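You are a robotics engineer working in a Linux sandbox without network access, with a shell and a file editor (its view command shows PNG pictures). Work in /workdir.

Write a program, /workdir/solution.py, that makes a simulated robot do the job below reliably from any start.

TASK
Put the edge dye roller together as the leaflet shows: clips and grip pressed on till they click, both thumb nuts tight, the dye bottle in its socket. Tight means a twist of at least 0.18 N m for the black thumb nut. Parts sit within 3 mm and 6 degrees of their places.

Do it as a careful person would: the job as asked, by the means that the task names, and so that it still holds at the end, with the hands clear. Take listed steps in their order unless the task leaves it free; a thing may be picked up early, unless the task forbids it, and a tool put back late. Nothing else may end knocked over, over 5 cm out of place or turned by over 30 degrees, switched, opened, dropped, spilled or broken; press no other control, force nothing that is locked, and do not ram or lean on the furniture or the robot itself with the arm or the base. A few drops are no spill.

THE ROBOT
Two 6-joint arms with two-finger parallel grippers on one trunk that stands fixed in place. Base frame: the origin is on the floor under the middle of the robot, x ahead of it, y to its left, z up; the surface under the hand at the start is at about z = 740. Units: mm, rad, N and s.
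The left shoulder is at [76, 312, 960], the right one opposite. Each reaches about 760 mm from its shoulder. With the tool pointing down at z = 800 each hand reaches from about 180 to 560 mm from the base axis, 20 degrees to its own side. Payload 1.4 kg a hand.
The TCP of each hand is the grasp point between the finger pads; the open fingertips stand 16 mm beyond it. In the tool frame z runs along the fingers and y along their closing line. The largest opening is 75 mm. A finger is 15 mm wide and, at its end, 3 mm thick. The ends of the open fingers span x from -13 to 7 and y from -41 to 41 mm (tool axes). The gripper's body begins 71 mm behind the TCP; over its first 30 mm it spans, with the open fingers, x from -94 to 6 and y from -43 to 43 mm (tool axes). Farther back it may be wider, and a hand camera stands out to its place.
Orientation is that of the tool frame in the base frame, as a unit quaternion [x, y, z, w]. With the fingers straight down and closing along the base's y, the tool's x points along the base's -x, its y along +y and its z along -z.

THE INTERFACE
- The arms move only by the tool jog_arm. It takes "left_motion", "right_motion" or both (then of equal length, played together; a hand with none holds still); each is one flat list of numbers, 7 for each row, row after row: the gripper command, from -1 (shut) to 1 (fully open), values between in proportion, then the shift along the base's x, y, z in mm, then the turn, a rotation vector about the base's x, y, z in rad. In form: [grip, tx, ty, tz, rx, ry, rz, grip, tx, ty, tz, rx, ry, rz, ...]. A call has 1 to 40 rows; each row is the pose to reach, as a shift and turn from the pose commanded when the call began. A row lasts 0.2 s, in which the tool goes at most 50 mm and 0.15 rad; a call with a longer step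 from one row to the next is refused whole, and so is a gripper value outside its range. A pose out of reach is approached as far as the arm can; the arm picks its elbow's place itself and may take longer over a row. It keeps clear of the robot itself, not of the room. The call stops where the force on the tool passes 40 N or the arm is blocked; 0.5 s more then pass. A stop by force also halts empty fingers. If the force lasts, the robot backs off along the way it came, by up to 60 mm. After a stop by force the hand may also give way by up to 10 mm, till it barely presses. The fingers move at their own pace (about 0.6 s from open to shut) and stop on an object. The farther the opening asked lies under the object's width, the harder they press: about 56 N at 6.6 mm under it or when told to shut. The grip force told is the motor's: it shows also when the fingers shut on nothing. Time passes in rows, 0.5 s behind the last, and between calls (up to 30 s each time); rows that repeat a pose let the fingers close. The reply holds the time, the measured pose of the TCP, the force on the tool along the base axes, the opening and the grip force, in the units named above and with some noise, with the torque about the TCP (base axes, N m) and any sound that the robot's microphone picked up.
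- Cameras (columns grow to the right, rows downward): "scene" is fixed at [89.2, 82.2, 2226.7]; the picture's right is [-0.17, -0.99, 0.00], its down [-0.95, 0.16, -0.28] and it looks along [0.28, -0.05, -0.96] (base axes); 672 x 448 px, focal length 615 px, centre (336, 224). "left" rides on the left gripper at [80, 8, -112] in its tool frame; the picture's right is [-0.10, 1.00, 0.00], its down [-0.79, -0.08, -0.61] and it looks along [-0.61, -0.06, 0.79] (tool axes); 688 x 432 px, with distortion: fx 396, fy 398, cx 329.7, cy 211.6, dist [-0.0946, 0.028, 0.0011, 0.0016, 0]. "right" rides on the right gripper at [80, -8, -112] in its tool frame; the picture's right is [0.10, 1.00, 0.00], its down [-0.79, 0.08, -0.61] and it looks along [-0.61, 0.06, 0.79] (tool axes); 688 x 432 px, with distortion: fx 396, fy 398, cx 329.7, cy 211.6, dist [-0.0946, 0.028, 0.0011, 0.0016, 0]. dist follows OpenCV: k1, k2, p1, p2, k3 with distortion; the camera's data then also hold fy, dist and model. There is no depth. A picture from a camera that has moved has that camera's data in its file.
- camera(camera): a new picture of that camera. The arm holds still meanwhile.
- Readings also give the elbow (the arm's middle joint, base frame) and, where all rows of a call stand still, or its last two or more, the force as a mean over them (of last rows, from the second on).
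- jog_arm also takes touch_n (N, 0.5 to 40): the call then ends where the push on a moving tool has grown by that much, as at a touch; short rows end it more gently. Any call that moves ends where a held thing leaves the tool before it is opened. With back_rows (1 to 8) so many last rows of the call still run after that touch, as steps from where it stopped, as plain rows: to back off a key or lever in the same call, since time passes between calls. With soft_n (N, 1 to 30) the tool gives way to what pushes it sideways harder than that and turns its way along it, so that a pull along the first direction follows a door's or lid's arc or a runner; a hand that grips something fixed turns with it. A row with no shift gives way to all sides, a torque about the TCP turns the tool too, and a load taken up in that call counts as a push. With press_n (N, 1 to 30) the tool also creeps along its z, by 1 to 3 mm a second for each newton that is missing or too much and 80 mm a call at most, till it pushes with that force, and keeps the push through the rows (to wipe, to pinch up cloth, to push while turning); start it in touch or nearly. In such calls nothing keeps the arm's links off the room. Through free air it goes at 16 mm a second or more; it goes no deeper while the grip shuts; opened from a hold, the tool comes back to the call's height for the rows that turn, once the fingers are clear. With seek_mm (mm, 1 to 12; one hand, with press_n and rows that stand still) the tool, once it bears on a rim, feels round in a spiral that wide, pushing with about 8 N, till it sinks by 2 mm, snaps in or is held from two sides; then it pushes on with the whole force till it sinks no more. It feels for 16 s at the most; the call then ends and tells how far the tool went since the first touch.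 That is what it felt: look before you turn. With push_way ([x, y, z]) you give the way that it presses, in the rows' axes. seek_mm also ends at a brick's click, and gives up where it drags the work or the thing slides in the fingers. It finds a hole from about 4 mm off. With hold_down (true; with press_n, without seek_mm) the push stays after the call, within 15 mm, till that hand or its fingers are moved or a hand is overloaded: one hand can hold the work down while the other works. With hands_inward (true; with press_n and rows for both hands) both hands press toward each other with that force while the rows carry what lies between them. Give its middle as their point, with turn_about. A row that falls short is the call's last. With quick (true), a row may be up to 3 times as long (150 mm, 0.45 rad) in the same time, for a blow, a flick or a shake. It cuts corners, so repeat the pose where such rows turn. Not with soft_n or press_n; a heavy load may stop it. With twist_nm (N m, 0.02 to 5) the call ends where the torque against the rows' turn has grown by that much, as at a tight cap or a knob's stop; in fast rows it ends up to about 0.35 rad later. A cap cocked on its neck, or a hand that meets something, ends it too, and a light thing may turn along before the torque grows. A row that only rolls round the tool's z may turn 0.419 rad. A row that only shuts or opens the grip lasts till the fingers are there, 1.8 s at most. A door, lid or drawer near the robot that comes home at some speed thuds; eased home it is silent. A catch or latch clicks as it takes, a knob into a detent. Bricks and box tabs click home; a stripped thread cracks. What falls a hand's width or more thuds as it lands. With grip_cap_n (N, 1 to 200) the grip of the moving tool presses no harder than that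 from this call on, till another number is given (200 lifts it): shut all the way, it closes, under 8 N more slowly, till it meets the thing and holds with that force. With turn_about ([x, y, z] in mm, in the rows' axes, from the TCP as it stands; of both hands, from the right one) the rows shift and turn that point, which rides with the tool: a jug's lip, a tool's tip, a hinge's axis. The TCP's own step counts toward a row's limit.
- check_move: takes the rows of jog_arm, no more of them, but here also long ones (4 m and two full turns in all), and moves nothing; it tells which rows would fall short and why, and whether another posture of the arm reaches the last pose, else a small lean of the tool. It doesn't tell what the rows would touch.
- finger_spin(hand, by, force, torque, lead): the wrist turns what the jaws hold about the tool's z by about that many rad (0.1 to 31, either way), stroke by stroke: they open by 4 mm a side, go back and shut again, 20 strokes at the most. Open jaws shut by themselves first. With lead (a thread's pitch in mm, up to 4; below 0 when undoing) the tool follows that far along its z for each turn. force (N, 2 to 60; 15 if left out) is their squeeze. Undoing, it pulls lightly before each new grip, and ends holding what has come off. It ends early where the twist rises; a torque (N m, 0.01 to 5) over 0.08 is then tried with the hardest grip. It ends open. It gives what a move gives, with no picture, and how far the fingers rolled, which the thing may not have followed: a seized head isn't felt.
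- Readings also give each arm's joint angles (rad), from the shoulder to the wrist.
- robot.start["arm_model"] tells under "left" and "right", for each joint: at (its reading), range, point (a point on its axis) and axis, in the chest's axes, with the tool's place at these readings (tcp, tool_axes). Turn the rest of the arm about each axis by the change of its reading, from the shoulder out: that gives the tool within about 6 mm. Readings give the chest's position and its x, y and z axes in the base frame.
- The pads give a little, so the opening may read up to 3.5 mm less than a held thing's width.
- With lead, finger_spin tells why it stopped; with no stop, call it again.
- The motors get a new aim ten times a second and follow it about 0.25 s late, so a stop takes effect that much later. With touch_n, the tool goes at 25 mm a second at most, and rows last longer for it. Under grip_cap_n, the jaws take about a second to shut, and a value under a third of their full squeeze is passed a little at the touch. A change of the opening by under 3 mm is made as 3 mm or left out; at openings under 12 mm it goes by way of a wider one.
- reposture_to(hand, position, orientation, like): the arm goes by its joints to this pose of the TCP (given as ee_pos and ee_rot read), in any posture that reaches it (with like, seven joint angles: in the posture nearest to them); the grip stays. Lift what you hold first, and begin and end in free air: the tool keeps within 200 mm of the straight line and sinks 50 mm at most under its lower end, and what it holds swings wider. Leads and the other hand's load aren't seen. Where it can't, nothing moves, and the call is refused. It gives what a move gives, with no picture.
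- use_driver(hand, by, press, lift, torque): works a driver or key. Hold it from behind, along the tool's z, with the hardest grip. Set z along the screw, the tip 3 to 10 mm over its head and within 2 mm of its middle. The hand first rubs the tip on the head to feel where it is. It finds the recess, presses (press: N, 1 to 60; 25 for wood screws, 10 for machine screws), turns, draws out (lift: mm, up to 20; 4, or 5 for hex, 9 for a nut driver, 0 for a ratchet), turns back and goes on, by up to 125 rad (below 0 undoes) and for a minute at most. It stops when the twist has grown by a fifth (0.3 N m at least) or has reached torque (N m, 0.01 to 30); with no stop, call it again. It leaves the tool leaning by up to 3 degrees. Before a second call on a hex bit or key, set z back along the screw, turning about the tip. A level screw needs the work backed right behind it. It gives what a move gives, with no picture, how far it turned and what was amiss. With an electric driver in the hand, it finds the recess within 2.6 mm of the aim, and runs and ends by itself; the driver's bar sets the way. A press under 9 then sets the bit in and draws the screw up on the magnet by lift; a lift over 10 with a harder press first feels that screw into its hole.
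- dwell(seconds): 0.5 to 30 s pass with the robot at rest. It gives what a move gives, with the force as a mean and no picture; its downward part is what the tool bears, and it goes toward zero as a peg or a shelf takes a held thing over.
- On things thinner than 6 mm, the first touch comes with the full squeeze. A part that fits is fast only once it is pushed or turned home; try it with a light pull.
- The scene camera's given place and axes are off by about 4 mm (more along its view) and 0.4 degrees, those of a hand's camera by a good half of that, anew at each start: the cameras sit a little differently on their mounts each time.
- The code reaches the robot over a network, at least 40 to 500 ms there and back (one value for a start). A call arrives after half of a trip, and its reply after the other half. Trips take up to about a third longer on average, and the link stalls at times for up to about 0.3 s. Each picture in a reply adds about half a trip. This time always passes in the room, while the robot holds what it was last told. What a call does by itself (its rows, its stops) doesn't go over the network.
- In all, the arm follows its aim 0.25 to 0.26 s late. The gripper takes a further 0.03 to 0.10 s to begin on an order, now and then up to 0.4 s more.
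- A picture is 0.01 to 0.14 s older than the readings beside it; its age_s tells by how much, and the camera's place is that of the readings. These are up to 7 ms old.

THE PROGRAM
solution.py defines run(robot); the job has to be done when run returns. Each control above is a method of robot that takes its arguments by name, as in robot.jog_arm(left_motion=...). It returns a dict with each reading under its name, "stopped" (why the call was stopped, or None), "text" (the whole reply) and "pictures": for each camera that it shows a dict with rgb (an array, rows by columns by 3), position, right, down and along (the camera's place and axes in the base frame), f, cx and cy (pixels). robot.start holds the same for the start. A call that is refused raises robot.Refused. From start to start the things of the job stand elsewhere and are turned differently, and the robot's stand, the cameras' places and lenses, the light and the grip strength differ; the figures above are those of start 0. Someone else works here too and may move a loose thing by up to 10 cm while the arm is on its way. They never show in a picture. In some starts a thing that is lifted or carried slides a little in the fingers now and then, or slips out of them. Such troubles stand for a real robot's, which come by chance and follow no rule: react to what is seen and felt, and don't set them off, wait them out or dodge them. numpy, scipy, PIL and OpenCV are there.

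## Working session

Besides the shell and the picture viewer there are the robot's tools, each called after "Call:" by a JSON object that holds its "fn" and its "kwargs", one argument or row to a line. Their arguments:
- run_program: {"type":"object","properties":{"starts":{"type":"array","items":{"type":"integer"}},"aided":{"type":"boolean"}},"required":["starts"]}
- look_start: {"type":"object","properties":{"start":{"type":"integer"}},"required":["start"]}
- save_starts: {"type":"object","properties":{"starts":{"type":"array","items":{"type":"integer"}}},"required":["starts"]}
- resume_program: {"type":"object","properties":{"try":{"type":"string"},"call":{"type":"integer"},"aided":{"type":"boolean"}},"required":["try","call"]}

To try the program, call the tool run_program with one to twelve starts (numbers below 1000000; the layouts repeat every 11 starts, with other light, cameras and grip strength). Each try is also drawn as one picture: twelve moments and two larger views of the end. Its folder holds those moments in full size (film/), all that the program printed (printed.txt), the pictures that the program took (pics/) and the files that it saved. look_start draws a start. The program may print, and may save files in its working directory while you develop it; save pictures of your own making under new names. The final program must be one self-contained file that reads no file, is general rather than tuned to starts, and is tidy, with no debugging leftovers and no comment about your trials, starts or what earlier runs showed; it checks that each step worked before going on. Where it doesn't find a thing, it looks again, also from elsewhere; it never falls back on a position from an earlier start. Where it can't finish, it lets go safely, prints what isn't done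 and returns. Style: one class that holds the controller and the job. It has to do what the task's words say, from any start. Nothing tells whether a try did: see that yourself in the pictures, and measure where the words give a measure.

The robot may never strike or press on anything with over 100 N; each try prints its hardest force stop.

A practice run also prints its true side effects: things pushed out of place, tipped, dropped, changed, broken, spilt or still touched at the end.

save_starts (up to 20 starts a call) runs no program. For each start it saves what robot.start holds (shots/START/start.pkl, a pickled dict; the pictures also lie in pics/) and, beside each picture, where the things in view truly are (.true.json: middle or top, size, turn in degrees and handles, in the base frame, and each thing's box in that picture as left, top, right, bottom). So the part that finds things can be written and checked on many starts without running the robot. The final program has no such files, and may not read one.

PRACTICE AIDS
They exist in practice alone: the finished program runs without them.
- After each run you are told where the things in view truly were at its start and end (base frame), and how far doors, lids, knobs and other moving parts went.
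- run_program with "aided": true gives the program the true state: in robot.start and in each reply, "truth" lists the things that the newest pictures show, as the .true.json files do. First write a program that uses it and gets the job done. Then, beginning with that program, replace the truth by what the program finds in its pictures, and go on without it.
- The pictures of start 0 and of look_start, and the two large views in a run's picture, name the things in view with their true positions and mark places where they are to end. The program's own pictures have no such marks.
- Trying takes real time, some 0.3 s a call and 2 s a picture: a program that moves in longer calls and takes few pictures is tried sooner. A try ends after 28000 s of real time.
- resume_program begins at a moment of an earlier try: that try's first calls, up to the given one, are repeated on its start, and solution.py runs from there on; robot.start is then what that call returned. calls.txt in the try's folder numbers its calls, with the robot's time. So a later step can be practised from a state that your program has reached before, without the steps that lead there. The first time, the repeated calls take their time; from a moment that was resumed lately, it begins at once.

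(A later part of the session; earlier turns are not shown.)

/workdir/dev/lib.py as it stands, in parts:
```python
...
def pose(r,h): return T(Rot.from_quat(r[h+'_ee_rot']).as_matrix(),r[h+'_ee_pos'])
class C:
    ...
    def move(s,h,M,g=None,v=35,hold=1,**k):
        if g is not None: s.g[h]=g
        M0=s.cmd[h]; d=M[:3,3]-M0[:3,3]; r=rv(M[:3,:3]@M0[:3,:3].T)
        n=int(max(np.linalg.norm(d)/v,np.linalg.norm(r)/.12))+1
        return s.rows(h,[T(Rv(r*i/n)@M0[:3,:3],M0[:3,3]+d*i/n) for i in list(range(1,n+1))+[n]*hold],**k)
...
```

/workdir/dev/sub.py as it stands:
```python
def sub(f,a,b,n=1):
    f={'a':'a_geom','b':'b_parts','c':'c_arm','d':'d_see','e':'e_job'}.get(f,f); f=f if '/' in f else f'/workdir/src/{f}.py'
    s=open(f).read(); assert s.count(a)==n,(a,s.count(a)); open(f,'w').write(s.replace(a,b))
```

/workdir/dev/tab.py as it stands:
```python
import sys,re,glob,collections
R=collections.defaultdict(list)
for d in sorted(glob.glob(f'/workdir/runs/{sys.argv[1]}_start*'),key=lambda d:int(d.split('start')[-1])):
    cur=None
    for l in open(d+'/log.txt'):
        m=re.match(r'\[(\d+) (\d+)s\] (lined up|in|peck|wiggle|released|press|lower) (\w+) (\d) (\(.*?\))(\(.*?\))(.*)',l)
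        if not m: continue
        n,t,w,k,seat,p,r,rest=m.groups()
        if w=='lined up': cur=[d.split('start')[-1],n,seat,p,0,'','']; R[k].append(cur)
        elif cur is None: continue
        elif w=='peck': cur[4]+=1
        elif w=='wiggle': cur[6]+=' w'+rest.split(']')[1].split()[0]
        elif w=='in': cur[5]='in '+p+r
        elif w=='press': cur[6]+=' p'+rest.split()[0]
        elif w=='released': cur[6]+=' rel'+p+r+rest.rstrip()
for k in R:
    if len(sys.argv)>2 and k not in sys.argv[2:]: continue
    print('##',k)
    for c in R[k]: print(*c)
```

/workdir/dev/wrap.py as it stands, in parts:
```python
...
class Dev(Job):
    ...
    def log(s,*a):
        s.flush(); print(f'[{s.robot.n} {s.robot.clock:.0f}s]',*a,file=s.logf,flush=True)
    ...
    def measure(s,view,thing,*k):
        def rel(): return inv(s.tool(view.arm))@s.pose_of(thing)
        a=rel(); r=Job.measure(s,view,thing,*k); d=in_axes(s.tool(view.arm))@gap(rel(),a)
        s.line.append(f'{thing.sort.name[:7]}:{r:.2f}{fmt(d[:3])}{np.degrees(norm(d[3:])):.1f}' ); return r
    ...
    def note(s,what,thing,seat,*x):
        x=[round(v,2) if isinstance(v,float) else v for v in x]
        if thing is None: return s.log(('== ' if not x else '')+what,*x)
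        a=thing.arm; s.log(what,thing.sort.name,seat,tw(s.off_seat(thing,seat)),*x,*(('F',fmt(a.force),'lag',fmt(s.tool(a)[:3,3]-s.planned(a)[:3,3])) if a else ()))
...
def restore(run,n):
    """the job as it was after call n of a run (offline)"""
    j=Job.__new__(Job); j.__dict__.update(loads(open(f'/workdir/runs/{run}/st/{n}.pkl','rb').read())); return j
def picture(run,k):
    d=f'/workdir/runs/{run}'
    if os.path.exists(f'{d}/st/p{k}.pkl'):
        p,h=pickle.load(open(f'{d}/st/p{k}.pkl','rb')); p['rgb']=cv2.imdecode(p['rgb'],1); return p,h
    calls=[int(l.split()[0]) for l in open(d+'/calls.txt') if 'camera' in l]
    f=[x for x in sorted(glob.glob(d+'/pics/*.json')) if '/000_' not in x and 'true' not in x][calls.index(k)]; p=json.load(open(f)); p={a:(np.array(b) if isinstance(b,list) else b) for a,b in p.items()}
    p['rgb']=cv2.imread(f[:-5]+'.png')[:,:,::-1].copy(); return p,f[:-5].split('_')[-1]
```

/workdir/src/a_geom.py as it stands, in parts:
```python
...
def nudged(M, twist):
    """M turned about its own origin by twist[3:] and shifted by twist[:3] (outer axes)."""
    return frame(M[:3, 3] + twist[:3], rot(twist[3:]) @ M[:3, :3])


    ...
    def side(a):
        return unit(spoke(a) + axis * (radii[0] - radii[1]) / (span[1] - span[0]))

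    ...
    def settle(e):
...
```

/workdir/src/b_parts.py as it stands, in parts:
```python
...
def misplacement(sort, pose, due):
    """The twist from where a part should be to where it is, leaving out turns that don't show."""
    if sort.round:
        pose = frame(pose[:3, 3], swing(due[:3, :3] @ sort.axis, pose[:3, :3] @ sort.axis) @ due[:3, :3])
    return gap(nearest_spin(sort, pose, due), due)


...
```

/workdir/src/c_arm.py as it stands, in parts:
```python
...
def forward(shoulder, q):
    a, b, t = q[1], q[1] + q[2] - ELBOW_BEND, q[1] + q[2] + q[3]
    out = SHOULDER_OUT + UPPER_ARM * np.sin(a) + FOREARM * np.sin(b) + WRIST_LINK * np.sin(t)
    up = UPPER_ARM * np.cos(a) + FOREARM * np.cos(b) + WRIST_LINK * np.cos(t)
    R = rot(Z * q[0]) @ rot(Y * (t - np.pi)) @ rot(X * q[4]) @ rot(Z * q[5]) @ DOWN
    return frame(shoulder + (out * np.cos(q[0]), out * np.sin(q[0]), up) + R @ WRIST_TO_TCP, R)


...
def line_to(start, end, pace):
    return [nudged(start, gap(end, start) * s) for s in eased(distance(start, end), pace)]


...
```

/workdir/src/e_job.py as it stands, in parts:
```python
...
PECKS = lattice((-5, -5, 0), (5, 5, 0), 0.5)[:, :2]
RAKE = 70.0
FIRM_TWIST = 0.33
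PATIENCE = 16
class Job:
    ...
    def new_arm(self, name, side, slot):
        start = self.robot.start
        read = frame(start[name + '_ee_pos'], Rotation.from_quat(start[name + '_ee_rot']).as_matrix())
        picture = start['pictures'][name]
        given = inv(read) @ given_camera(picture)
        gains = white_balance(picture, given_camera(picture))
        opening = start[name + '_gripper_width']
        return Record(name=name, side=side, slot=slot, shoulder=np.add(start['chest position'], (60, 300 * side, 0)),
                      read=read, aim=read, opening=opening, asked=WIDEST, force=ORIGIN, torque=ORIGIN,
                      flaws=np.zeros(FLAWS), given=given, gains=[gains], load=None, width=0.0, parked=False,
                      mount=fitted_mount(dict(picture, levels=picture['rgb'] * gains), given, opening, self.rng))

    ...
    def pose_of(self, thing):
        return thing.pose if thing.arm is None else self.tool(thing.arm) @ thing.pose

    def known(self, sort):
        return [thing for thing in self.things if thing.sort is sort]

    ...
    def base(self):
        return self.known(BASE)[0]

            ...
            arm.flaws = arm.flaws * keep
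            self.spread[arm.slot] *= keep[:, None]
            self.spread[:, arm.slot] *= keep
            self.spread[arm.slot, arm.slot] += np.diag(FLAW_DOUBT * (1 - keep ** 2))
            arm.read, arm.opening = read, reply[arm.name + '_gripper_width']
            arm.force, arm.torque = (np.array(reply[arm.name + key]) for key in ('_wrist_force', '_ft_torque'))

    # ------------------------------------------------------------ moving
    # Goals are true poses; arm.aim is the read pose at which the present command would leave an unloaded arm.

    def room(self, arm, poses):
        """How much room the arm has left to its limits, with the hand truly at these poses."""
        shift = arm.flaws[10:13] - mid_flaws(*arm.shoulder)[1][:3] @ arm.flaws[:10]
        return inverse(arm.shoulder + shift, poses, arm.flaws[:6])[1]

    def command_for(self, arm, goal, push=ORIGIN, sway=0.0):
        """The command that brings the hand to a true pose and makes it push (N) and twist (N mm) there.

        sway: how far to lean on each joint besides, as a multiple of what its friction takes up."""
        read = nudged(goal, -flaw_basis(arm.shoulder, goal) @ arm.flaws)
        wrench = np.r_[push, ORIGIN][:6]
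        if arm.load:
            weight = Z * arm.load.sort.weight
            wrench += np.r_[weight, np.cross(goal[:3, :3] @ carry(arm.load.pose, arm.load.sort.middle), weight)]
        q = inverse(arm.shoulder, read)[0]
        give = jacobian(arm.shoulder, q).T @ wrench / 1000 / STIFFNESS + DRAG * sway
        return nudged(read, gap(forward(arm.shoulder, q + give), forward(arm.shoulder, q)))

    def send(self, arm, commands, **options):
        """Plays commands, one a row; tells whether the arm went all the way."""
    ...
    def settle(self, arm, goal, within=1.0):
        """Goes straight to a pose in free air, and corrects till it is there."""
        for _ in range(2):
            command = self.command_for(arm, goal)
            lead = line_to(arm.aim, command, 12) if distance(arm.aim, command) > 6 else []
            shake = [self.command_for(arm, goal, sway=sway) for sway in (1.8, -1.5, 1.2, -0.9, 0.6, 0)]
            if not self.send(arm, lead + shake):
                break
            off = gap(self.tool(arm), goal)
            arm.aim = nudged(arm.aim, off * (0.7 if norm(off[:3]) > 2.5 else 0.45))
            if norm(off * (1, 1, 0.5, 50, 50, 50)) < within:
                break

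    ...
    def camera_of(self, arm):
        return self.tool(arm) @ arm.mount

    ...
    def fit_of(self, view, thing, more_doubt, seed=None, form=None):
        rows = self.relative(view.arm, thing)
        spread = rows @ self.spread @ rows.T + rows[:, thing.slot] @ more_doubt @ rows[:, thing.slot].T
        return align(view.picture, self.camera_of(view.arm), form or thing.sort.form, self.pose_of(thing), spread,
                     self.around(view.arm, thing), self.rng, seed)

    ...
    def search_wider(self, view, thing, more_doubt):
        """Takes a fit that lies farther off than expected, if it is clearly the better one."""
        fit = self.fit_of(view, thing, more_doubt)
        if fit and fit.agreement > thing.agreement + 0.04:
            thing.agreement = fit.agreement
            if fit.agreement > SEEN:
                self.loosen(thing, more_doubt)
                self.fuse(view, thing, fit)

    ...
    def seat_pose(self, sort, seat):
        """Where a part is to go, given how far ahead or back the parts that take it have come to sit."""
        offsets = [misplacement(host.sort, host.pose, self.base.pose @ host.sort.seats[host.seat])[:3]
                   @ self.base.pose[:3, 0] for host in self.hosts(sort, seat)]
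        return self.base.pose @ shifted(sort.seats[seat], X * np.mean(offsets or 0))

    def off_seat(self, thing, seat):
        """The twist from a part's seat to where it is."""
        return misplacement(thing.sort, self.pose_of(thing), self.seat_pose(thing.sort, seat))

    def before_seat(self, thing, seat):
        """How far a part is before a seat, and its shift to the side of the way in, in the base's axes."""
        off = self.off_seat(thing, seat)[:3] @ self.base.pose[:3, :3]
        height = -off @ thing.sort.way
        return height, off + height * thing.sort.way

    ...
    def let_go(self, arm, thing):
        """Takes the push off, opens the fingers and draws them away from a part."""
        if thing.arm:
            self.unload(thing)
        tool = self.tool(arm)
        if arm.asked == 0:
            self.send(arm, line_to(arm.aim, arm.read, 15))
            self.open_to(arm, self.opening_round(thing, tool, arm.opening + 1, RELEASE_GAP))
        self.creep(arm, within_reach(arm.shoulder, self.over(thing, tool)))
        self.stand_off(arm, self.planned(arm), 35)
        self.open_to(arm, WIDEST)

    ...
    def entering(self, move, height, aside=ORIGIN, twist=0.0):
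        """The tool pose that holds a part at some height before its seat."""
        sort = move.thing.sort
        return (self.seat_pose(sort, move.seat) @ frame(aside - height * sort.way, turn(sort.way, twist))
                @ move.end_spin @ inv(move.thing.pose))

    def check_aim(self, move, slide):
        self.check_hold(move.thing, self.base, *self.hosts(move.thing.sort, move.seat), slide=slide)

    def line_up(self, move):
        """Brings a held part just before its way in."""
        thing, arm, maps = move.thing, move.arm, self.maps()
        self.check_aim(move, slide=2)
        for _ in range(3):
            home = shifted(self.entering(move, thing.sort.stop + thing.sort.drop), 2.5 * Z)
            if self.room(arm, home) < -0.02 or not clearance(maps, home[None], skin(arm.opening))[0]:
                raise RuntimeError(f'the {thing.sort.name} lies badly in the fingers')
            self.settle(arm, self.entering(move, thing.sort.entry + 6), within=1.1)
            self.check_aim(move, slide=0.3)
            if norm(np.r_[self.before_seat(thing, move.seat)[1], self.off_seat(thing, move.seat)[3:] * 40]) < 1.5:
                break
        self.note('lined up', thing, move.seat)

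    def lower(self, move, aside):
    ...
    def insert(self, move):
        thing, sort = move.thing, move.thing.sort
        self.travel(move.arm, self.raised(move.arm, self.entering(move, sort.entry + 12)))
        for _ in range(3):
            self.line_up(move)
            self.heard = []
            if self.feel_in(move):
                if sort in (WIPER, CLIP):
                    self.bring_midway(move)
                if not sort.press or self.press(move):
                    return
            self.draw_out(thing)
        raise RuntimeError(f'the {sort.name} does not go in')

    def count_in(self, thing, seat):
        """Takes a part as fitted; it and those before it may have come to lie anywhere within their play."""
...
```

```bash
cd /workdir; ls runs/018_start130 runs/018_start130/film; cat runs/018_start130/printed.txt | head; grep -n 'wiper\|^\[.*==' runs/018_start130/log.txt | sed -n '1,200p' | grep -o '^[0-9]*:.\{0,16\}\|wiper:[0-9.]*([^)]*)\|== .*' | tr '\n' ' ' | cut -c1-5000
```

```text
runs/018_start130:
calls.txt
film
film.png
log.txt
mv.pkl
pics
printed.txt
solution.py
st

runs/018_start130/film:
00_0s.png
01_56s.png
02_123s.png
03_205s.png
04_321s.png
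05_501s.png
06_696s.png
07_912s.png
08_1127s.png
09_1388s.png
10_1713s.png
11_2016s.png
While trying to fit the clip: the clip does not go in.
While trying to fit the clip: the clip does not go in.
1:[0 0s] == find t 6:[5 12s] == find  11:[7 17s] == find  16:[10 26s] == find 17:       pic13 l p wiper:0.66(0.6 0.2 0.0) 20:       pic15 l p wiper:0.65(-0.2 -0.1 -0.2) 22:[15 38s] == find 30:[19 47s] == find 36:[24 71s] == find 42:[28 82s] == find 43:       pic31 l p wiper:0.11(0.0 0.0 0.0) 50:[33 101s] == fin 56:[37 112s] == fit 79:[73 177s] == fit 82:       pic79 l p wiper:0.67(0.1 -0.2 -0.1) 83:       pic81 l p wiper:0.60(0.1 -0.1 -0.0) 84:       pic84 l p wiper:0.65(0.0 -0.0 -0.1) 85:       pic87 l p wiper:0.62(0.0 0.1 0.1) 100:[107 237s] == fi 102:       pic109 l  wiper:0.68(0.0 0.2 0.1) 103:       pic112 l  wiper:0.72(0.0 0.0 -0.2) 104:       pic114 l  wiper:0.64(0.0 0.1 -0.1) 105:       pic117 l  wiper:0.71(0.1 -0.0 -0.1) 120:[137 290s] == fi 139:[167 353s] == fi 140:[167 353s] PICK  141:       pic170 l  wiper:0.74(0.2 -0.2 0.1) 142:       pic173 l  wiper:0.74(-0.2 0.2 0.0) 143:       pic175 l  wiper:0.71(-0.2 0.0 -0.1) 144:       pic178 l  wiper:0.69(0.0 -0.1 -0.0) 145:       pic181 l  wiper:0.76(0.0 -0.1 -0.1) 147:       pic183 l  wiper:0.70(0.2 0.0 0.0) 148:       pic185 l  wiper:0.68(-0.0 -0.0 -0.0) 149:[185 389s] lined 150:[186 391s] lower 151:[187 393s] lower 152:[188 396s] lower 153:[189 398s] lower 154:[190 400s] lower 155:[191 404s] in wi 156:       pic192 l  wiper:0.57(0.3 0.0 -0.1) 157:       pic198 l  wiper:0.52(-0.4 0.3 -0.1) 158:[198 411s] relea 159:       wiper:0.5 160:[198 411s] == fi 162:       pic200 l  wiper:0.43(-0.1 0.1 0.1) 163:       pic203 l  wiper:0.00(0.0 0.0 0.0) 166:       pic210 l  wiper:0.00(0.0 0.0 0.0) 167:       pic213 l  wiper:0.54(0.1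 0.0 -0.1) 169:       pic215 l  wiper:0.59(-0.2 0.2 0.1) 185:       pic239 l  wiper:0.57(-0.1 0.3 0.1) 186:       pic242 l  wiper:0.45(-0.2 0.1 0.2) 199:       pic257 l  wiper:0.39(0.0 0.0 0.0) 200:       pic260 l  wiper:0.34(0.0 0.0 0.0) 214:[274 589s] == pu 215:       pic276 l  wiper:0.45(0.1 0.2 0.0) 217:[291 625s] == fi 223:[295 632s] == fi 225:       pic297 l  wiper:0.46(-0.2 0.1 -0.1) 231:       pic309 l  wiper:0.33(0.0 0.0 0.0) 232:       pic311 l  wiper:0.30(0.0 0.0 0.0) 252:       pic333 l  wiper:0.26(0.0 0.0 0.0) 275:       pic361 l  wiper:0.27(0.0 0.0 0.0) 277:       pic365 l  wiper:0.30(0.0 0.0 0.0) 278:       pic367 l  wiper:0.31(0.0 0.0 0.0) 300:[389 902s] == pu 301:       pic391 l  wiper:0.32(0.0 0.0 0.0) 302:       pic393 l  wiper:0.00(0.0 0.0 0.0) 303:[406 937s] == fi 309:[410 945s] == fi 311:       pic412 l  wiper:0.44(-0.1 -0.0 -0.2) 318:       pic429 l  wiper:0.39(0.0 0.0 0.0) 332:[452 1027s] == f 340:[473 1068s] == f 346:[477 1075s] == f 367:[510 1138s] == f 374:       pic524 r  wiper:0.59(-0.0 0.2 0.1) 375:       pic527 r  wiper:0.53(-0.0 -0.6 0.2) 388:[542 1216s] == f 395:       pic554 r  wiper:0.38(0.0 0.0 0.0) 396:       pic556 r  wiper:0.41(-0.0 0.6 0.2) 404:       pic568 r  wiper:0.35(0.0 0.0 0.0) 407:[568 1267s] == f 414:       pic580 r  wiper:0.42(0.0 -1.1 0.0) 415:       pic583 r  wiper:0.50(-0.1 0.4 0.0) 423:       pic595 r  wiper:0.43(0.1 0.0 0.0) 426:[595 1319s] == f 444:[624 1381s] == t 470:[667 1566s] == f 480:[695 1624s] == f 486:[699 1630s] == f 494:       pic715 l  wiper:0.30(0.0 0.0 0.0) 495:       pic718 l  wiper:0.00(0.0 0.0 0.0) 505:[731 1696s] == t 545:[803 1944s] == f 
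```

```bash
cd /workdir; cat > tmp/t31.py <<'E'
exec(open('/workdir/dev/wrap.py').read())
import re
for s in sys.argv[1:]:
    run=f'018_start{s}'; L=open(f'/workdir/runs/{run}/log.txt').read()
    a=int(re.search(r'\[(\d+) \d+s\] released wiper',L).group(1)); b=int(re.search(r'\[(\d+) \d+s\] released plate',L).group(1))
    ev={int(m.group(1)):m.group(2) for m in re.finditer(r'\[(\d+) \d+s\] (in \w+)',L)}
    out=[]
    for k in range(a,b):
        if k in ev: out.append('|'+ev[k][3:]+'|')
        if not os.path.exists(f'/workdir/runs/{run}/st/p{k}.pkl'): continue
        p,h=picture(run,k)
        if h=='scene': continue
        j=restore(run,k); arm=j.arms[h=='right']; w=j.known(WIPER)[0]
        view=Record(arm=arm,picture=dict(p,levels=p['rgb']*np.median(arm.gains,axis=0).astype('f')))
        if norm(j.camera_of(arm)[:3,3]-w.pose[:3,3])>300: continue
        j.count_in(w,0)
        j.measure(view,j.base)
        fit=j.fit_of(view,w,np.diag([0,6,0,0,0,0.]))
        if fit and fit.agreement>.4: out.append(f'{j.base.pose[:3,1]@misplacement(WIPER,fit.pose,j.seat_pose(WIPER,0))[:3]:.1f}({fit.agreement:.2f},{fit.information[1,1]:.0f})')
    print(s,*out)
E
timeout 500 python3 tmp/t31.py 130 121 122 123 124 125 126 128 131
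```

```text
130 0.3(0.52,76) 0.4(0.61,99) 0.4(0.42,95) 0.5(0.43,93) 0.3(0.47,100) |clip| 0.4(0.46,59) 0.5(0.58,103) 0.3(0.49,64) |clip| 1.8(0.41,63) -1.6(0.44,24) |clip| -1.1(0.50,32) 1.4(0.48,33) 3.2(0.49,91) 3.2(0.47,81) 3.2(0.50,82) 3.2(0.45,78) 3.2(0.46,79) 3.3(0.46,69) 3.3(0.47,85) 3.4(0.49,84) 3.5(0.52,81) 3.3(0.54,80) 3.1(0.52,84) 3.2(0.50,72) 3.1(0.53,68) 3.1(0.53,69) |clip| 0.1(0.48,5) 2.8(0.56,25) 0.4(0.49,5) |clip| 0.7(0.47,7) 0.6(0.59,3) 0.4(0.54,4) |grip| 2.5(0.41,30) |plate|
121 0.7(0.50,82) 0.5(0.57,64) 0.8(0.51,80) 0.8(0.53,70) |clip| 0.6(0.54,84) -0.1(0.50,59) -0.0(0.50,68) |clip| -0.1(0.57,71) 0.5(0.62,157) 0.3(0.62,105) 0.3(0.63,106) |grip| 0.3(0.40,61) 0.2(0.53,73) |plate|
122 -0.3(0.56,64) -0.3(0.70,27) -0.1(0.59,28) -0.2(0.58,26) |clip| -0.2(0.60,26) -0.2(0.58,24) -0.2(0.59,27) -0.2(0.65,28) |clip| -0.2(0.66,32) -0.6(0.43,99) -0.5(0.50,100) -0.4(0.44,113) |clip| -0.5(0.49,78) -1.2(0.63,103) -1.1(0.66,95) |grip| -0.1(0.62,50) -0.2(0.64,44) |plate|
123 -1.0(0.49,85) -0.8(0.45,87) -1.0(0.45,81) -1.0(0.46,115) |clip| -1.0(0.42,49) -2.7(0.44,8) -3.6(0.49,32) -0.8(0.47,98) -0.6(0.49,108) -0.7(0.46,86) |clip| -0.0(0.48,39) -1.0(0.62,149) -1.2(0.67,173) -1.1(0.64,170) 0.1(0.66,188) 0.0(0.69,179) -0.2(0.60,181) -0.2(0.65,179) -0.4(0.60,131) -0.5(0.45,135) -0.1(0.58,164) |grip| -1.9(0.55,34) -2.1(0.47,73) |plate|
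124 0.6(0.49,53) 0.6(0.50,87) 0.6(0.47,82) 0.7(0.47,76) |clip| 0.5(0.42,39) 0.9(0.51,74) 1.2(0.49,31) |clip| 1.1(0.51,25) 1.4(0.53,163) 1.3(0.61,141) |grip| -0.0(0.43,70) -0.1(0.61,72) |plate|
125 0.6(0.50,77) 0.5(0.47,91) 0.6(0.43,90) 0.6(0.43,74) |clip| 0.4(0.53,57) 0.3(0.47,40) 0.6(0.47,28) 0.5(0.47,29) |clip| 0.5(0.52,28) 0.4(0.58,149) 0.5(0.60,119) |grip| -0.9(0.50,63) -0.9(0.56,75) |plate|
126 -0.7(0.56,90) -0.6(0.52,98) -0.3(0.50,40) -0.6(0.48,70) |clip| -0.6(0.51,15) -0.3(0.41,11) -0.2(0.49,65) |clip| -0.2(0.45,19) 0.4(0.48,168) 0.9(0.62,110) |grip| 0.0(0.61,30) -0.1(0.58,70) |plate|
128 -0.2(0.54,87) -0.1(0.55,93) -0.1(0.56,77) |clip| -0.2(0.61,41) 0.3(0.57,10) 1.1(0.64,21) 0.0(0.64,13) 1.4(0.60,22) -0.2(0.59,89) -0.3(0.48,88) |clip| -0.4(0.47,66) -0.8(0.58,118) -0.8(0.59,136) |grip| |plate|
131 0.7(0.58,83) 0.5(0.69,32) 0.5(0.66,34) |clip| 0.4(0.71,37) 0.9(0.63,81) 0.8(0.54,98) |clip| 0.9(0.52,112) -2.3(0.55,6) |grip| 1.1(0.44,34) 0.7(0.46,18) 0.9(0.47,26) 0.9(0.46,25) |plate|
```

```bash
cd /workdir; python3 - <<'E'
exec(open('/workdir/dev/sub.py').read())
sub('e','''        """Takes a fit that lies farther off than expected, if it is clearly the better one."""
        fit = self.fit_of(view, thing, more_doubt)
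        if fit and fit.agreement > thing.agreement + 0.04:''','''        """Takes a fit that lies farther off than expected, if it is better by the more the farther it lies."""
        fit = self.fit_of(view, thing, more_doubt)
        if fit and fit.agreement > thing.agreement + 0.04 + min(norm(gap(fit.pose, self.pose_of(thing))[:3]), 8) / 100:''')
# trim
sub('e',"flaws=np.zeros(FLAWS), given=given, gains=[gains], load=None, width=0.0, parked=False,","flaws=np.zeros(FLAWS), trim=np.zeros(6), given=given, gains=[gains], load=None, width=0.0,\n                      parked=False,")
sub('e',"""        return nudged(read, gap(forward(arm.shoulder, q + give), forward(arm.shoulder, q)))""","""        return nudged(read, gap(forward(arm.shoulder, q + give), forward(arm.shoulder, q)) + arm.trim)""")
sub('e',"""            arm.aim = nudged(arm.aim, off * (0.7 if norm(off[:3]) > 2.5 else 0.45))
""","""            arm.trim = np.clip(arm.trim - off * (0.7 if norm(off[:3]) > 2.5 else 0.45), -MOST_TRIM, MOST_TRIM)
""")
sub('e',"""RAKE = 70.0
""","""MOST_TRIM = np.repeat((5.0, rad(1)), 3)
RAKE = 70.0
""")
sub('e',"self.send(arm, line_to(arm.aim, arm.read, 15))","self.send(arm, line_to(arm.aim, self.command_for(arm, tool), 15))")
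sub('e',"    # Goals are true poses; arm.aim is the read pose at which the present command would leave an unloaded arm.","    # Goals are true poses; arm.aim is the present command, and arm.trim what commands have been found to lack.")
sub('e','''        """Brings a held part just before its way in."""
        thing, arm, maps = move.thing, move.arm, self.maps()
        self.check_aim(move, slide=2)
        for _ in range(3):
''','''        """Brings a held part just before its way in, keeping farther off while it is well to the side."""
        thing, arm, maps = move.thing, move.arm, self.maps()
        self.check_aim(move, slide=2)
        for attempt in range(5):
''')
sub('e','''            self.settle(arm, self.entering(move, thing.sort.entry + 6), within=1.1)
            self.check_aim(move, slide=0.3)
            if norm(np.r_[self.before_seat(thing, move.seat)[1], self.off_seat(thing, move.seat)[3:] * 40]) < 1.5:
                break
        self.note('lined up', thing, move.seat)
''','''            far = norm(self.before_seat(thing, move.seat)[1]) > 5
            self.settle(arm, self.entering(move, thing.sort.entry + (14 if far else 6)), within=1.1)
            self.check_aim(move, slide=0.3)
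            error = norm(np.r_[self.before_seat(thing, move.seat)[1], self.off_seat(thing, move.seat)[3:] * 40])
            if not far and error < max(1.5, attempt):
                self.note('lined up', thing, move.seat, attempt)
                return
        raise RuntimeError(f'the {thing.sort.name} cannot be lined up')
''')
sub('e',"self.entering(move, sort.entry + 12)))","self.entering(move, sort.entry + 20)))")
E
python3 dev/tab.py 018 grip | cut -c1-200; grep -n 'PICK grip' -A48 runs/018_start123/log.txt | head -64 | cut -c1-230
```

```text
## grip
121 374 0 (0.9 -20.2 -0.1) 1 in (-1.0 2.7 -0.5)(-0.2 -0.0 0.0)  p16 p20
122 358 0 (0.4 -19.2 0.1) 0 in (-0.2 1.5 0.1)(0.1 0.0 -0.0)  p16 p20
123 353 0 (-0.0 -19.8 0.3) 13  
123 375 0 (-0.5 -20.6 -0.5) 14  
123 396 0 (-0.6 -20.7 -1.0) 14  
123 446 0 (-0.0 -19.7 -0.9) 0 in (-0.7 3.2 0.2)(0.1 -0.0 -0.1)  p16 p20
124 323 0 (-0.2 -20.1 -0.0) 2 in (-0.9 3.6 0.8)(-0.1 0.0 0.1)  p16 p20
125 361 0 (0.0 -19.4 0.4) 0 in (0.3 3.5 -0.3)(-0.2 -0.0 -0.0)  p16 p20
126 315 0 (0.7 -19.0 0.8) 0 in (-0.6 2.6 -0.6)(-0.1 0.0 -0.1)  p16 p20
127 301 0 (0.6 -19.2 -0.6) 0 in (-0.2 0.2 0.2)(0.1 0.0 0.0)  p16 p20
128 327 0 (-0.2 -20.3 0.2) 0 in (-0.4 3.6 1.2)(-0.1 0.0 0.0)  p16 p20
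130 527 0 (-0.1 -19.3 -0.1) 3 in (-0.0 1.9 0.4)(-0.1 0.0 -0.1)  p16 p20
131 287 0 (0.1 -20.7 -1.5) 8 in (0.7 1.9 1.9)(-0.1 -0.0 -0.1)  p16
241:[330 750s] PICK grip (634.2 -239.6 764.5)(-22.0 -0.1 -0.2) right seat 0 cost 3.2 w 32 skew (0 0 0) z (0.19 0.46 -0.87) x (0.32 0.80 0.50) -> z (0.22 0.50 -0.84) x (-0.13 0.87 0.48)
242-       pic333 r roller :0.47(-1.0 1.5 1.5)0.3 plate:0.00(0.0 0.0 0.0)0.0 grip:0.66(1.1 3.7 0.1)1.3
243-       pic337 r roller :0.49(0.4 1.7 0.2)0.1 grip:0.39(0.0 0.0 0.0)0.0 WIDE:0.60(-1.0 -3.0 0.8)3.4
244-       pic339 r roller :0.48(-0.3 -0.2 0.1)0.1 grip:0.42(0.0 0.2 1.9)0.6
245-       pic341 r roller :0.51(0.0 0.5 0.1)0.0 grip:0.43(-0.1 0.3 1.3)0.3
246-       pic343 r roller :0.50(-0.1 0.4 -0.1)0.0 grip:0.38(0.0 0.0 0.0)0.0
247-       pic346 r roller :0.50(0.3 0.5 0.1)0.1 grip:0.44(-0.5 0.4 3.7)1.8
248-[346 784s] held open 30.9 vs plan (1.5 -0.6 -2.4)(0.0 1.9 -0.1)
249-       pic348 r roller :0.00(0.0 0.0 0.0)0.0 cheek:0.70(-0.0 1.1 -1.3)0.5 trough:0.00(0.0 0.0 0.0)0.0 grip:0.63(-0.9 0.3 1.6)0.9 base:0.70(-0.5 0.2 0.7)0.1 roller:0.67(0.4 -0.6 -0.0)0.1
250-       pic351 r cheek:0.64(0.5 -1.1 -0.1)0.1 roller :0.00(0.0 0.0 0.0)0.0 trough:0.00(0.0 0.0 0.0)0.0 grip:0.58(-0.2 0.1 0.2)0.3 base:0.68(0.2 -0.0 0.5)0.1 roller:0.77(0.1 0.1 -0.1)0.0
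251-       pic353 r cheek:0.66(0.0 0.5 -0.4)0.0 roller :0.00(0.0 0.0 0.0)0.0 trough:0.39(0.0 0.0 0.0)0.0 grip:0.60(-0.0 0.0 0.0)0.1 base:0.68(-0.1 0.1 0.4)0.1 roller:0.78(0.1 0.1 -0.1)0.1
252-[353 797s] lined up grip 0 (-0.0 -19.8 0.3)(-0.1 0.0 -0.0) F (-1.9 0.1 0.5) lag (-0.0 0.5 0.1)
253-[354 800s] lower grip 0 (-0.0 -16.6 -0.4)(0.0 0.0 -0.3) F (1.8 0.0 -0.2) lag (-0.1 -1.9 -0.5)
254-[355 802s] lower grip 0 (-1.1 -12.8 -0.6)(-0.1 0.0 -0.2) F (-0.6 -1.1 -0.3) lag (-1.2 -1.4 -0.6)
255-[356 804s] lower grip 0 (-0.1 -12.3 -0.7)(-0.4 0.0 -0.7) F (1.4 -1.4 0.7) lag (-0.2 -4.5 -0.7)
256-[357 808s] peck grip 0 (-0.9 -10.1 1.7)(0.3 -0.0 0.2) [0. 0. 1.] 2.0 F (-1.2 -0.5 0.1) lag (0.8 -7.6 -3.8)
257-[358 811s] lower grip 0 (-0.3 -9.6 0.6)(-0.3 0.0 -0.5) F (0.6 -1.9 0.0) lag (0.9 -6.3 -2.0)
258-[359 815s] peck grip 0 (-2.2 -9.3 0.1)(0.0 -0.0 0.1) [-1.1  0.  -0.3] 2.0 F (-0.3 -2.3 0.4) lag (0.7 -9.4 -4.1)
259-[360 819s] peck grip 0 (2.8 -9.3 0.2)(0.1 0.0 -0.1) [ 2.7  0.  -0.3] 2.0 F (-0.4 -2.2 0.6) lag (1.9 -9.8 -3.9)
260-[361 823s] peck grip 0 (-0.3 -9.5 -3.0)(0.1 0.0 -0.1) [ 0.8  0.  -2.4] 2.0 F (-0.5 -3.2 0.4) lag (0.6 -9.9 -5.1)
261-[362 827s] peck grip 0 (-0.3 -8.9 1.5)(0.0 -0.0 -0.0) [1.1 0.  2. ] 2.0 F (0.8 -2.6 0.2) lag (0.4 -9.4 -5.0)
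262-[363 832s] peck grip 0 (1.6 -8.0 -0.8)(0.4 -0.0 0.1) [ 2.5  0.  -1.3] 3.5 F (-2.1 -3.8 -1.0) lag (2.4 -15.7 -7.4)
263-[364 836s] peck grip 0 (2.4 -7.9 2.4)(0.2 -0.0 0.1) [2.4 0.  1.9] 3.5 F (-2.3 -4.6 0.4) lag (3.2 -16.5 -7.4)
264-[365 840s] peck grip 0 (-1.9 -7.7 -2.1)(0.2 -0.0 -0.0) [-1.4  0.  -1.8] 3.5 F (-0.8 -4.1 0.3) lag (2.7 -16.4 -8.3)
265-[366 844s] peck grip 0 (-2.0 -7.6 1.0)(0.2 -0.0 -0.0) [-0.5  0.   2.5] 3.5 F (1.9 -3.4 -1.0) lag (1.7 -16.4 -9.4)
266-[367 848s] peck grip 0 (1.3 -7.5 3.7)(0.3 -0.0 0.2) [1.4 0.  3.1] 3.5 F (0.0 -3.3 0.2) lag (3.1 -16.5 -7.3)
267-[368 852s] peck grip 0 (1.3 -7.9 -1.6)(0.4 -0.0 -0.1) [ 2.1  0.  -2.4] 3.5 F (-0.3 -3.8 -1.2) lag (2.5 -17.1 -7.2)
268-[369 856s] peck grip 0 (-1.5 -7.4 2.4)(0.2 -0.0 0.1) [-0.3  0.   2.7] 3.5 F (-1.1 -3.7 0.9) lag (2.1 -16.4 -8.2)
269-[370 860s] peck grip 0 (1.9 -7.7 1.9)(0.1 -0.0 0.1) [2.4 0.  1.5] 3.5 F (-0.7 -3.6 -0.3) lag (2.8 -17.0 -7.5)
270-       pic372 r cheek:0.70(0.4 0.7 0.4)0.2 roller :0.00(0.0 0.0 0.0)0.0 wiper:0.66(0.3 0.1 0.0)1.2 grip:0.63(-0.1 -0.1 0.4)0.1 base:0.73(-0.3 -0.2 0.2)0.2 roller:0.51(0.2 0.1 -0.1)0.1
271-       pic375 r cheek:0.67(0.0 0.6 -0.1)0.1 roller :0.00(0.0 0.0 0.0)0.0 trough:0.00(0.0 0.0 0.0)0.0 grip:0.59(0.0 0.0 -0.1)0.1 base:0.70(-0.2 -0.0 0.2)0.1 roller:0.57(0.0 -0.2 0.0)0.1
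272-[375 870s] lined up grip 0 (-0.5 -20.6 -0.5)(0.0 0.0 -0.2) F (2.7 0.3 -0.6) lag (-0.5 0.3 -0.3)
273-[376 873s] lower grip 0 (-0.7 -15.1 -0.7)(0.0 -0.0 0.2) F (0.1 0.5 -0.1) lag (-0.7 0.3 -0.8)
274-[377 875s] lower grip 0 (-0.6 -10.7 -1.3)(-0.2 0.0 -0.1) F (-3.4 -1.2 0.4) lag (-0.6 -0.7 -1.3)
275-[378 878s] lower grip 0 (0.2 -9.4 -1.9)(-0.5 0.0 -0.3) F (-1.0 -1.8 0.1) lag (0.5 -5.6 -2.8)
276-[379 882s] peck grip 0 (-0.6 -9.0 -0.6)(-0.2 0.0 0.0) [0.  0.  0.5] 2.0 F (-1.1 -3.6 0.2) lag (1.2 -9.3 -5.6)
277-[380 886s] peck grip 0 (-0.1 -8.4 1.3)(0.1 -0.0 -0.0) [0.7 0.  1.5] 2.0 F (0.0 -1.6 0.3) lag (0.9 -9.2 -4.6)
278-[381 890s] peck grip 0 (1.5 -8.1 -0.3)(0.1 -0.0 0.1) [2.  0.  0.3] 3.5 F (1.3 -3.2 0.0) lag (2.9 -16.3 -8.5)
279-[382 894s] peck grip 0 (-2.8 -7.8 -0.6)(-0.2 0.0 0.0) [-1.6  0.   0.9] 3.5 F (-2.2 -3.9 0.5) lag (1.9 -16.2 -9.4)
280-[383 898s] peck grip 0 (1.1 -8.0 1.1)(0.0 -0.0 -0.0) [2.3 0.  2.4] 3.5 F (-2.3 -4.5 -1.0) lag (2.0 -16.8 -9.1)
281-[384 902s] peck grip 0 (-2.2 -7.9 0.8)(-0.0 -0.0 0.1) [-0.6  0.   2.5] 3.5 F (-0.2 -3.8 0.1) lag (1.6 -16.6 -9.7)
282-[385 906s] peck grip 0 (3.7 -8.0 0.1)(0.1 0.0 -0.1) [3.7 0.  0.3] 3.5 F (3.3 -3.0 -1.3) lag (3.2 -16.8 -8.1)
283-[386 910s] peck grip 0 (-0.6 -7.7 -3.0)(-0.1 0.0 -0.1) [-0.3  0.  -1.6] 3.5 F (0.9 -3.9 0.4) lag (2.8 -16.4 -9.2)
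284-[387 915s] peck grip 0 (-0.9 -7.8 1.6)(-0.0 0.0 0.0) [0.6 0.  4.1] 3.5 F (-0.8 -4.2 -0.1) lag (1.8 -16.6 -10.3)
285-[388 919s] peck grip 0 (1.8 -7.7 3.4)(-0.1 0.0 0.0) [2.4 0.  4.1] 3.5 F (-1.1 -4.0 0.2) lag (2.7 -16.5 -8.6)
286-[389 923s] peck grip 0 (2.5 -7.8 -0.4)(0.0 0.0 -0.1) [ 2.8  0.  -0.7] 3.5 F (-4.5 -4.5 0.0) lag (2.9 -16.7 -7.5)
287-[390 927s] peck grip 0 (-2.3 -7.9 -4.0)(-0.1 0.0 -0.2) [-1.4  0.  -1.4] 3.5 F (-3.8 -4.6 0.3) lag (2.3 -16.7 -10.5)
288-[391 931s] peck grip 0 (2.2 -8.0 -2.7)(-0.2 0.0 -0.1) [ 2.7  0.  -1.1] 3.5 F (0.1 -4.2 -0.5) lag (2.7 -16.9 -9.5)
289-[392 935s] peck grip 0 (-0.1 -7.6 2.1)(-0.2 0.0 -0.2) [-0.4  0.   4.5] 3.5 F (0.9 -3.0 -1.5) lag (3.5 -16.4 -10.3)
--
321:[430 1047s] PICK grip (354.7 -356.1 756.3)(-0.9 -0.0 -0.1) right seat 0 cost 1.7 w 32 skew (0 0 0) z (0.01 0.38 -0.92) x (0.01 0.92 0.38) -> z (0.00 0.38 -0.92) x (0.00 0.92 0.38)
322-       pic432 r fence:0.72(-0.1 0.2 -0.5)0.2 plate:0.90(-0.2 0.3 1.0)0.2 roller :0.75(-0.3 0.2 0.2)0.1 grip:0.59(0.2 0.2 1.3)0.3
323-       pic436 r plate:0.88(-0.0 1.7 0.2)0.2 fence:0.43(0.1 0.0 -0.0)0.1 roller :0.77(-0.2 0.1 0.0)0.0 grip:0.61(-0.3 0.0 0.8)0.1
324-       pic438 r plate:0.87(0.1 -0.5 0.0)0.1 fence:0.00(0.0 0.0 0.0)0.0 roller :0.73(-0.1 0.1 0.1)0.1 grip:0.65(-0.0 0.0 0.4)0.1
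325-       pic441 r plate:0.89(-0.1 0.2 0.1)0.0 fence:0.41(-0.0 -0.0 0.0)0.1 roller :0.76(-0.1 0.0 -0.1)0.0 grip:0.56(-0.0 0.1 -0.7)0.3
326-[441 1066s] held open 30.7 vs plan (-0.7 -0.0 0.8)(-0.1 -0.4 0.2)
327-       pic443 r cheek:0.68(-0.4 2.5 0.3)0.6 roller :0.00(0.0 0.0 0.0)0.0 trough:0.43(0.2 -0.7 0.0)1.0 grip:0.61(0.0 -0.1 -0.5)0.1 base:0.73(-0.3 -0.3 0.0)0.2 roller:0.50(-0.0 -0.0 -0.1)0.0
328-       pic446 r cheek:0.64(0.8 -0.8 0.1)0.1 roller :0.00(0.0 0.0 0.0)0.0 trough:0.50(0.7 1.2 -0.2)0.8 grip:0.59(-0.0 -0.0 -0.2)0.0 base:0.70(-0.2 -0.1 0.2)0.1 roller:0.44(0.1 -0.1 -0.1)0.1
329-[446 1078s] lined up grip 0 (-0.0 -19.7 -0.9)(0.0 -0.0 0.2) F (-1.1 -0.5 -0.2) lag (0.4 -0.3 -0.3)
330-[447 1081s] lower grip 0 (-0.3 -15.5 -0.7)(0.1 -0.0 -0.1) F (-0.6 0.7 -0.4) lag (-0.3 -0.9 -0.7)
331-[448 1083s] lower grip 0 (1.0 -11.2 0.4)(-0.0 -0.0 0.1) F (0.0 -0.5 -0.3) lag (1.0 -0.8 0.4)
332-[449 1086s] lower grip 0 (0.2 -6.0 0.4)(0.0 -0.0 0.1) F (0.5 1.2 1.0) lag (0.4 -1.8 -0.5)
333-[450 1088s] lower grip 0 (-0.2 -0.4 0.4)(0.1 -0.0 -0.1) F (1.8 0.7 -0.5) lag (-0.1 -1.4 -0.5)
334-[451 1090s] lower grip 0 (-0.0 2.1 0.2)(-0.1 0.0 -0.2) F (-2.3 -1.3 0.6) lag (0.1 -4.6 -0.7)
```

```bash
cd /workdir; for s in 131 130 124 121; do grep 'lower grip\|peck grip' runs/018_start$s/log.txt | sed 's/.*] \(l\|p\)[a-z]* grip 0 \(([^)]*)\).*/\1\2/' | tr '\n' ' '; echo; done;  Z=tcp S=2 W=200 RAW=2 C=4 python3 dev/ov.py 018_start123 337 343 346 348 353 446
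```

```text
l(1.4 -16.2 0.7) l(2.2 -14.8 -0.6) p(0.4 -12.3 -1.0) l(1.6 -12.1 -2.3) p(-3.3 -11.4 -1.2) p(-1.7 -11.8 -0.3) p(-0.1 -11.3 0.8) p(0.1 -11.4 -2.0) p(1.2 -11.6 0.5) p(-1.2 -11.6 1.5) p(-0.1 -7.6 2.7) l(0.9 -1.0 2.5) l(0.2 1.4 2.1) l(0.3 1.7 2.1) 
l(1.7 -13.4 -0.7) l(-0.1 -12.1 -3.0) p(-1.0 -11.3 -2.2) p(-0.5 -11.2 -0.3) p(-0.8 -5.0 1.0) l(-0.6 0.7 1.2) l(-0.1 2.0 0.3) 
l(0.6 -15.3 1.9) l(0.6 -11.0 0.1) l(0.3 -10.0 -1.0) p(-0.3 -9.3 -0.3) p(-1.0 -3.7 1.3) l(-1.1 2.6 0.8) l(-0.8 3.8 0.9) 
l(-0.0 -16.1 -0.2) l(0.0 -12.2 -1.9) l(-0.2 -11.7 -3.0) p(-1.3 -4.4 0.4) l(-1.2 0.2 0.2) l(-1.6 2.6 0.2) l(-1.6 3.0 -0.3) 
```

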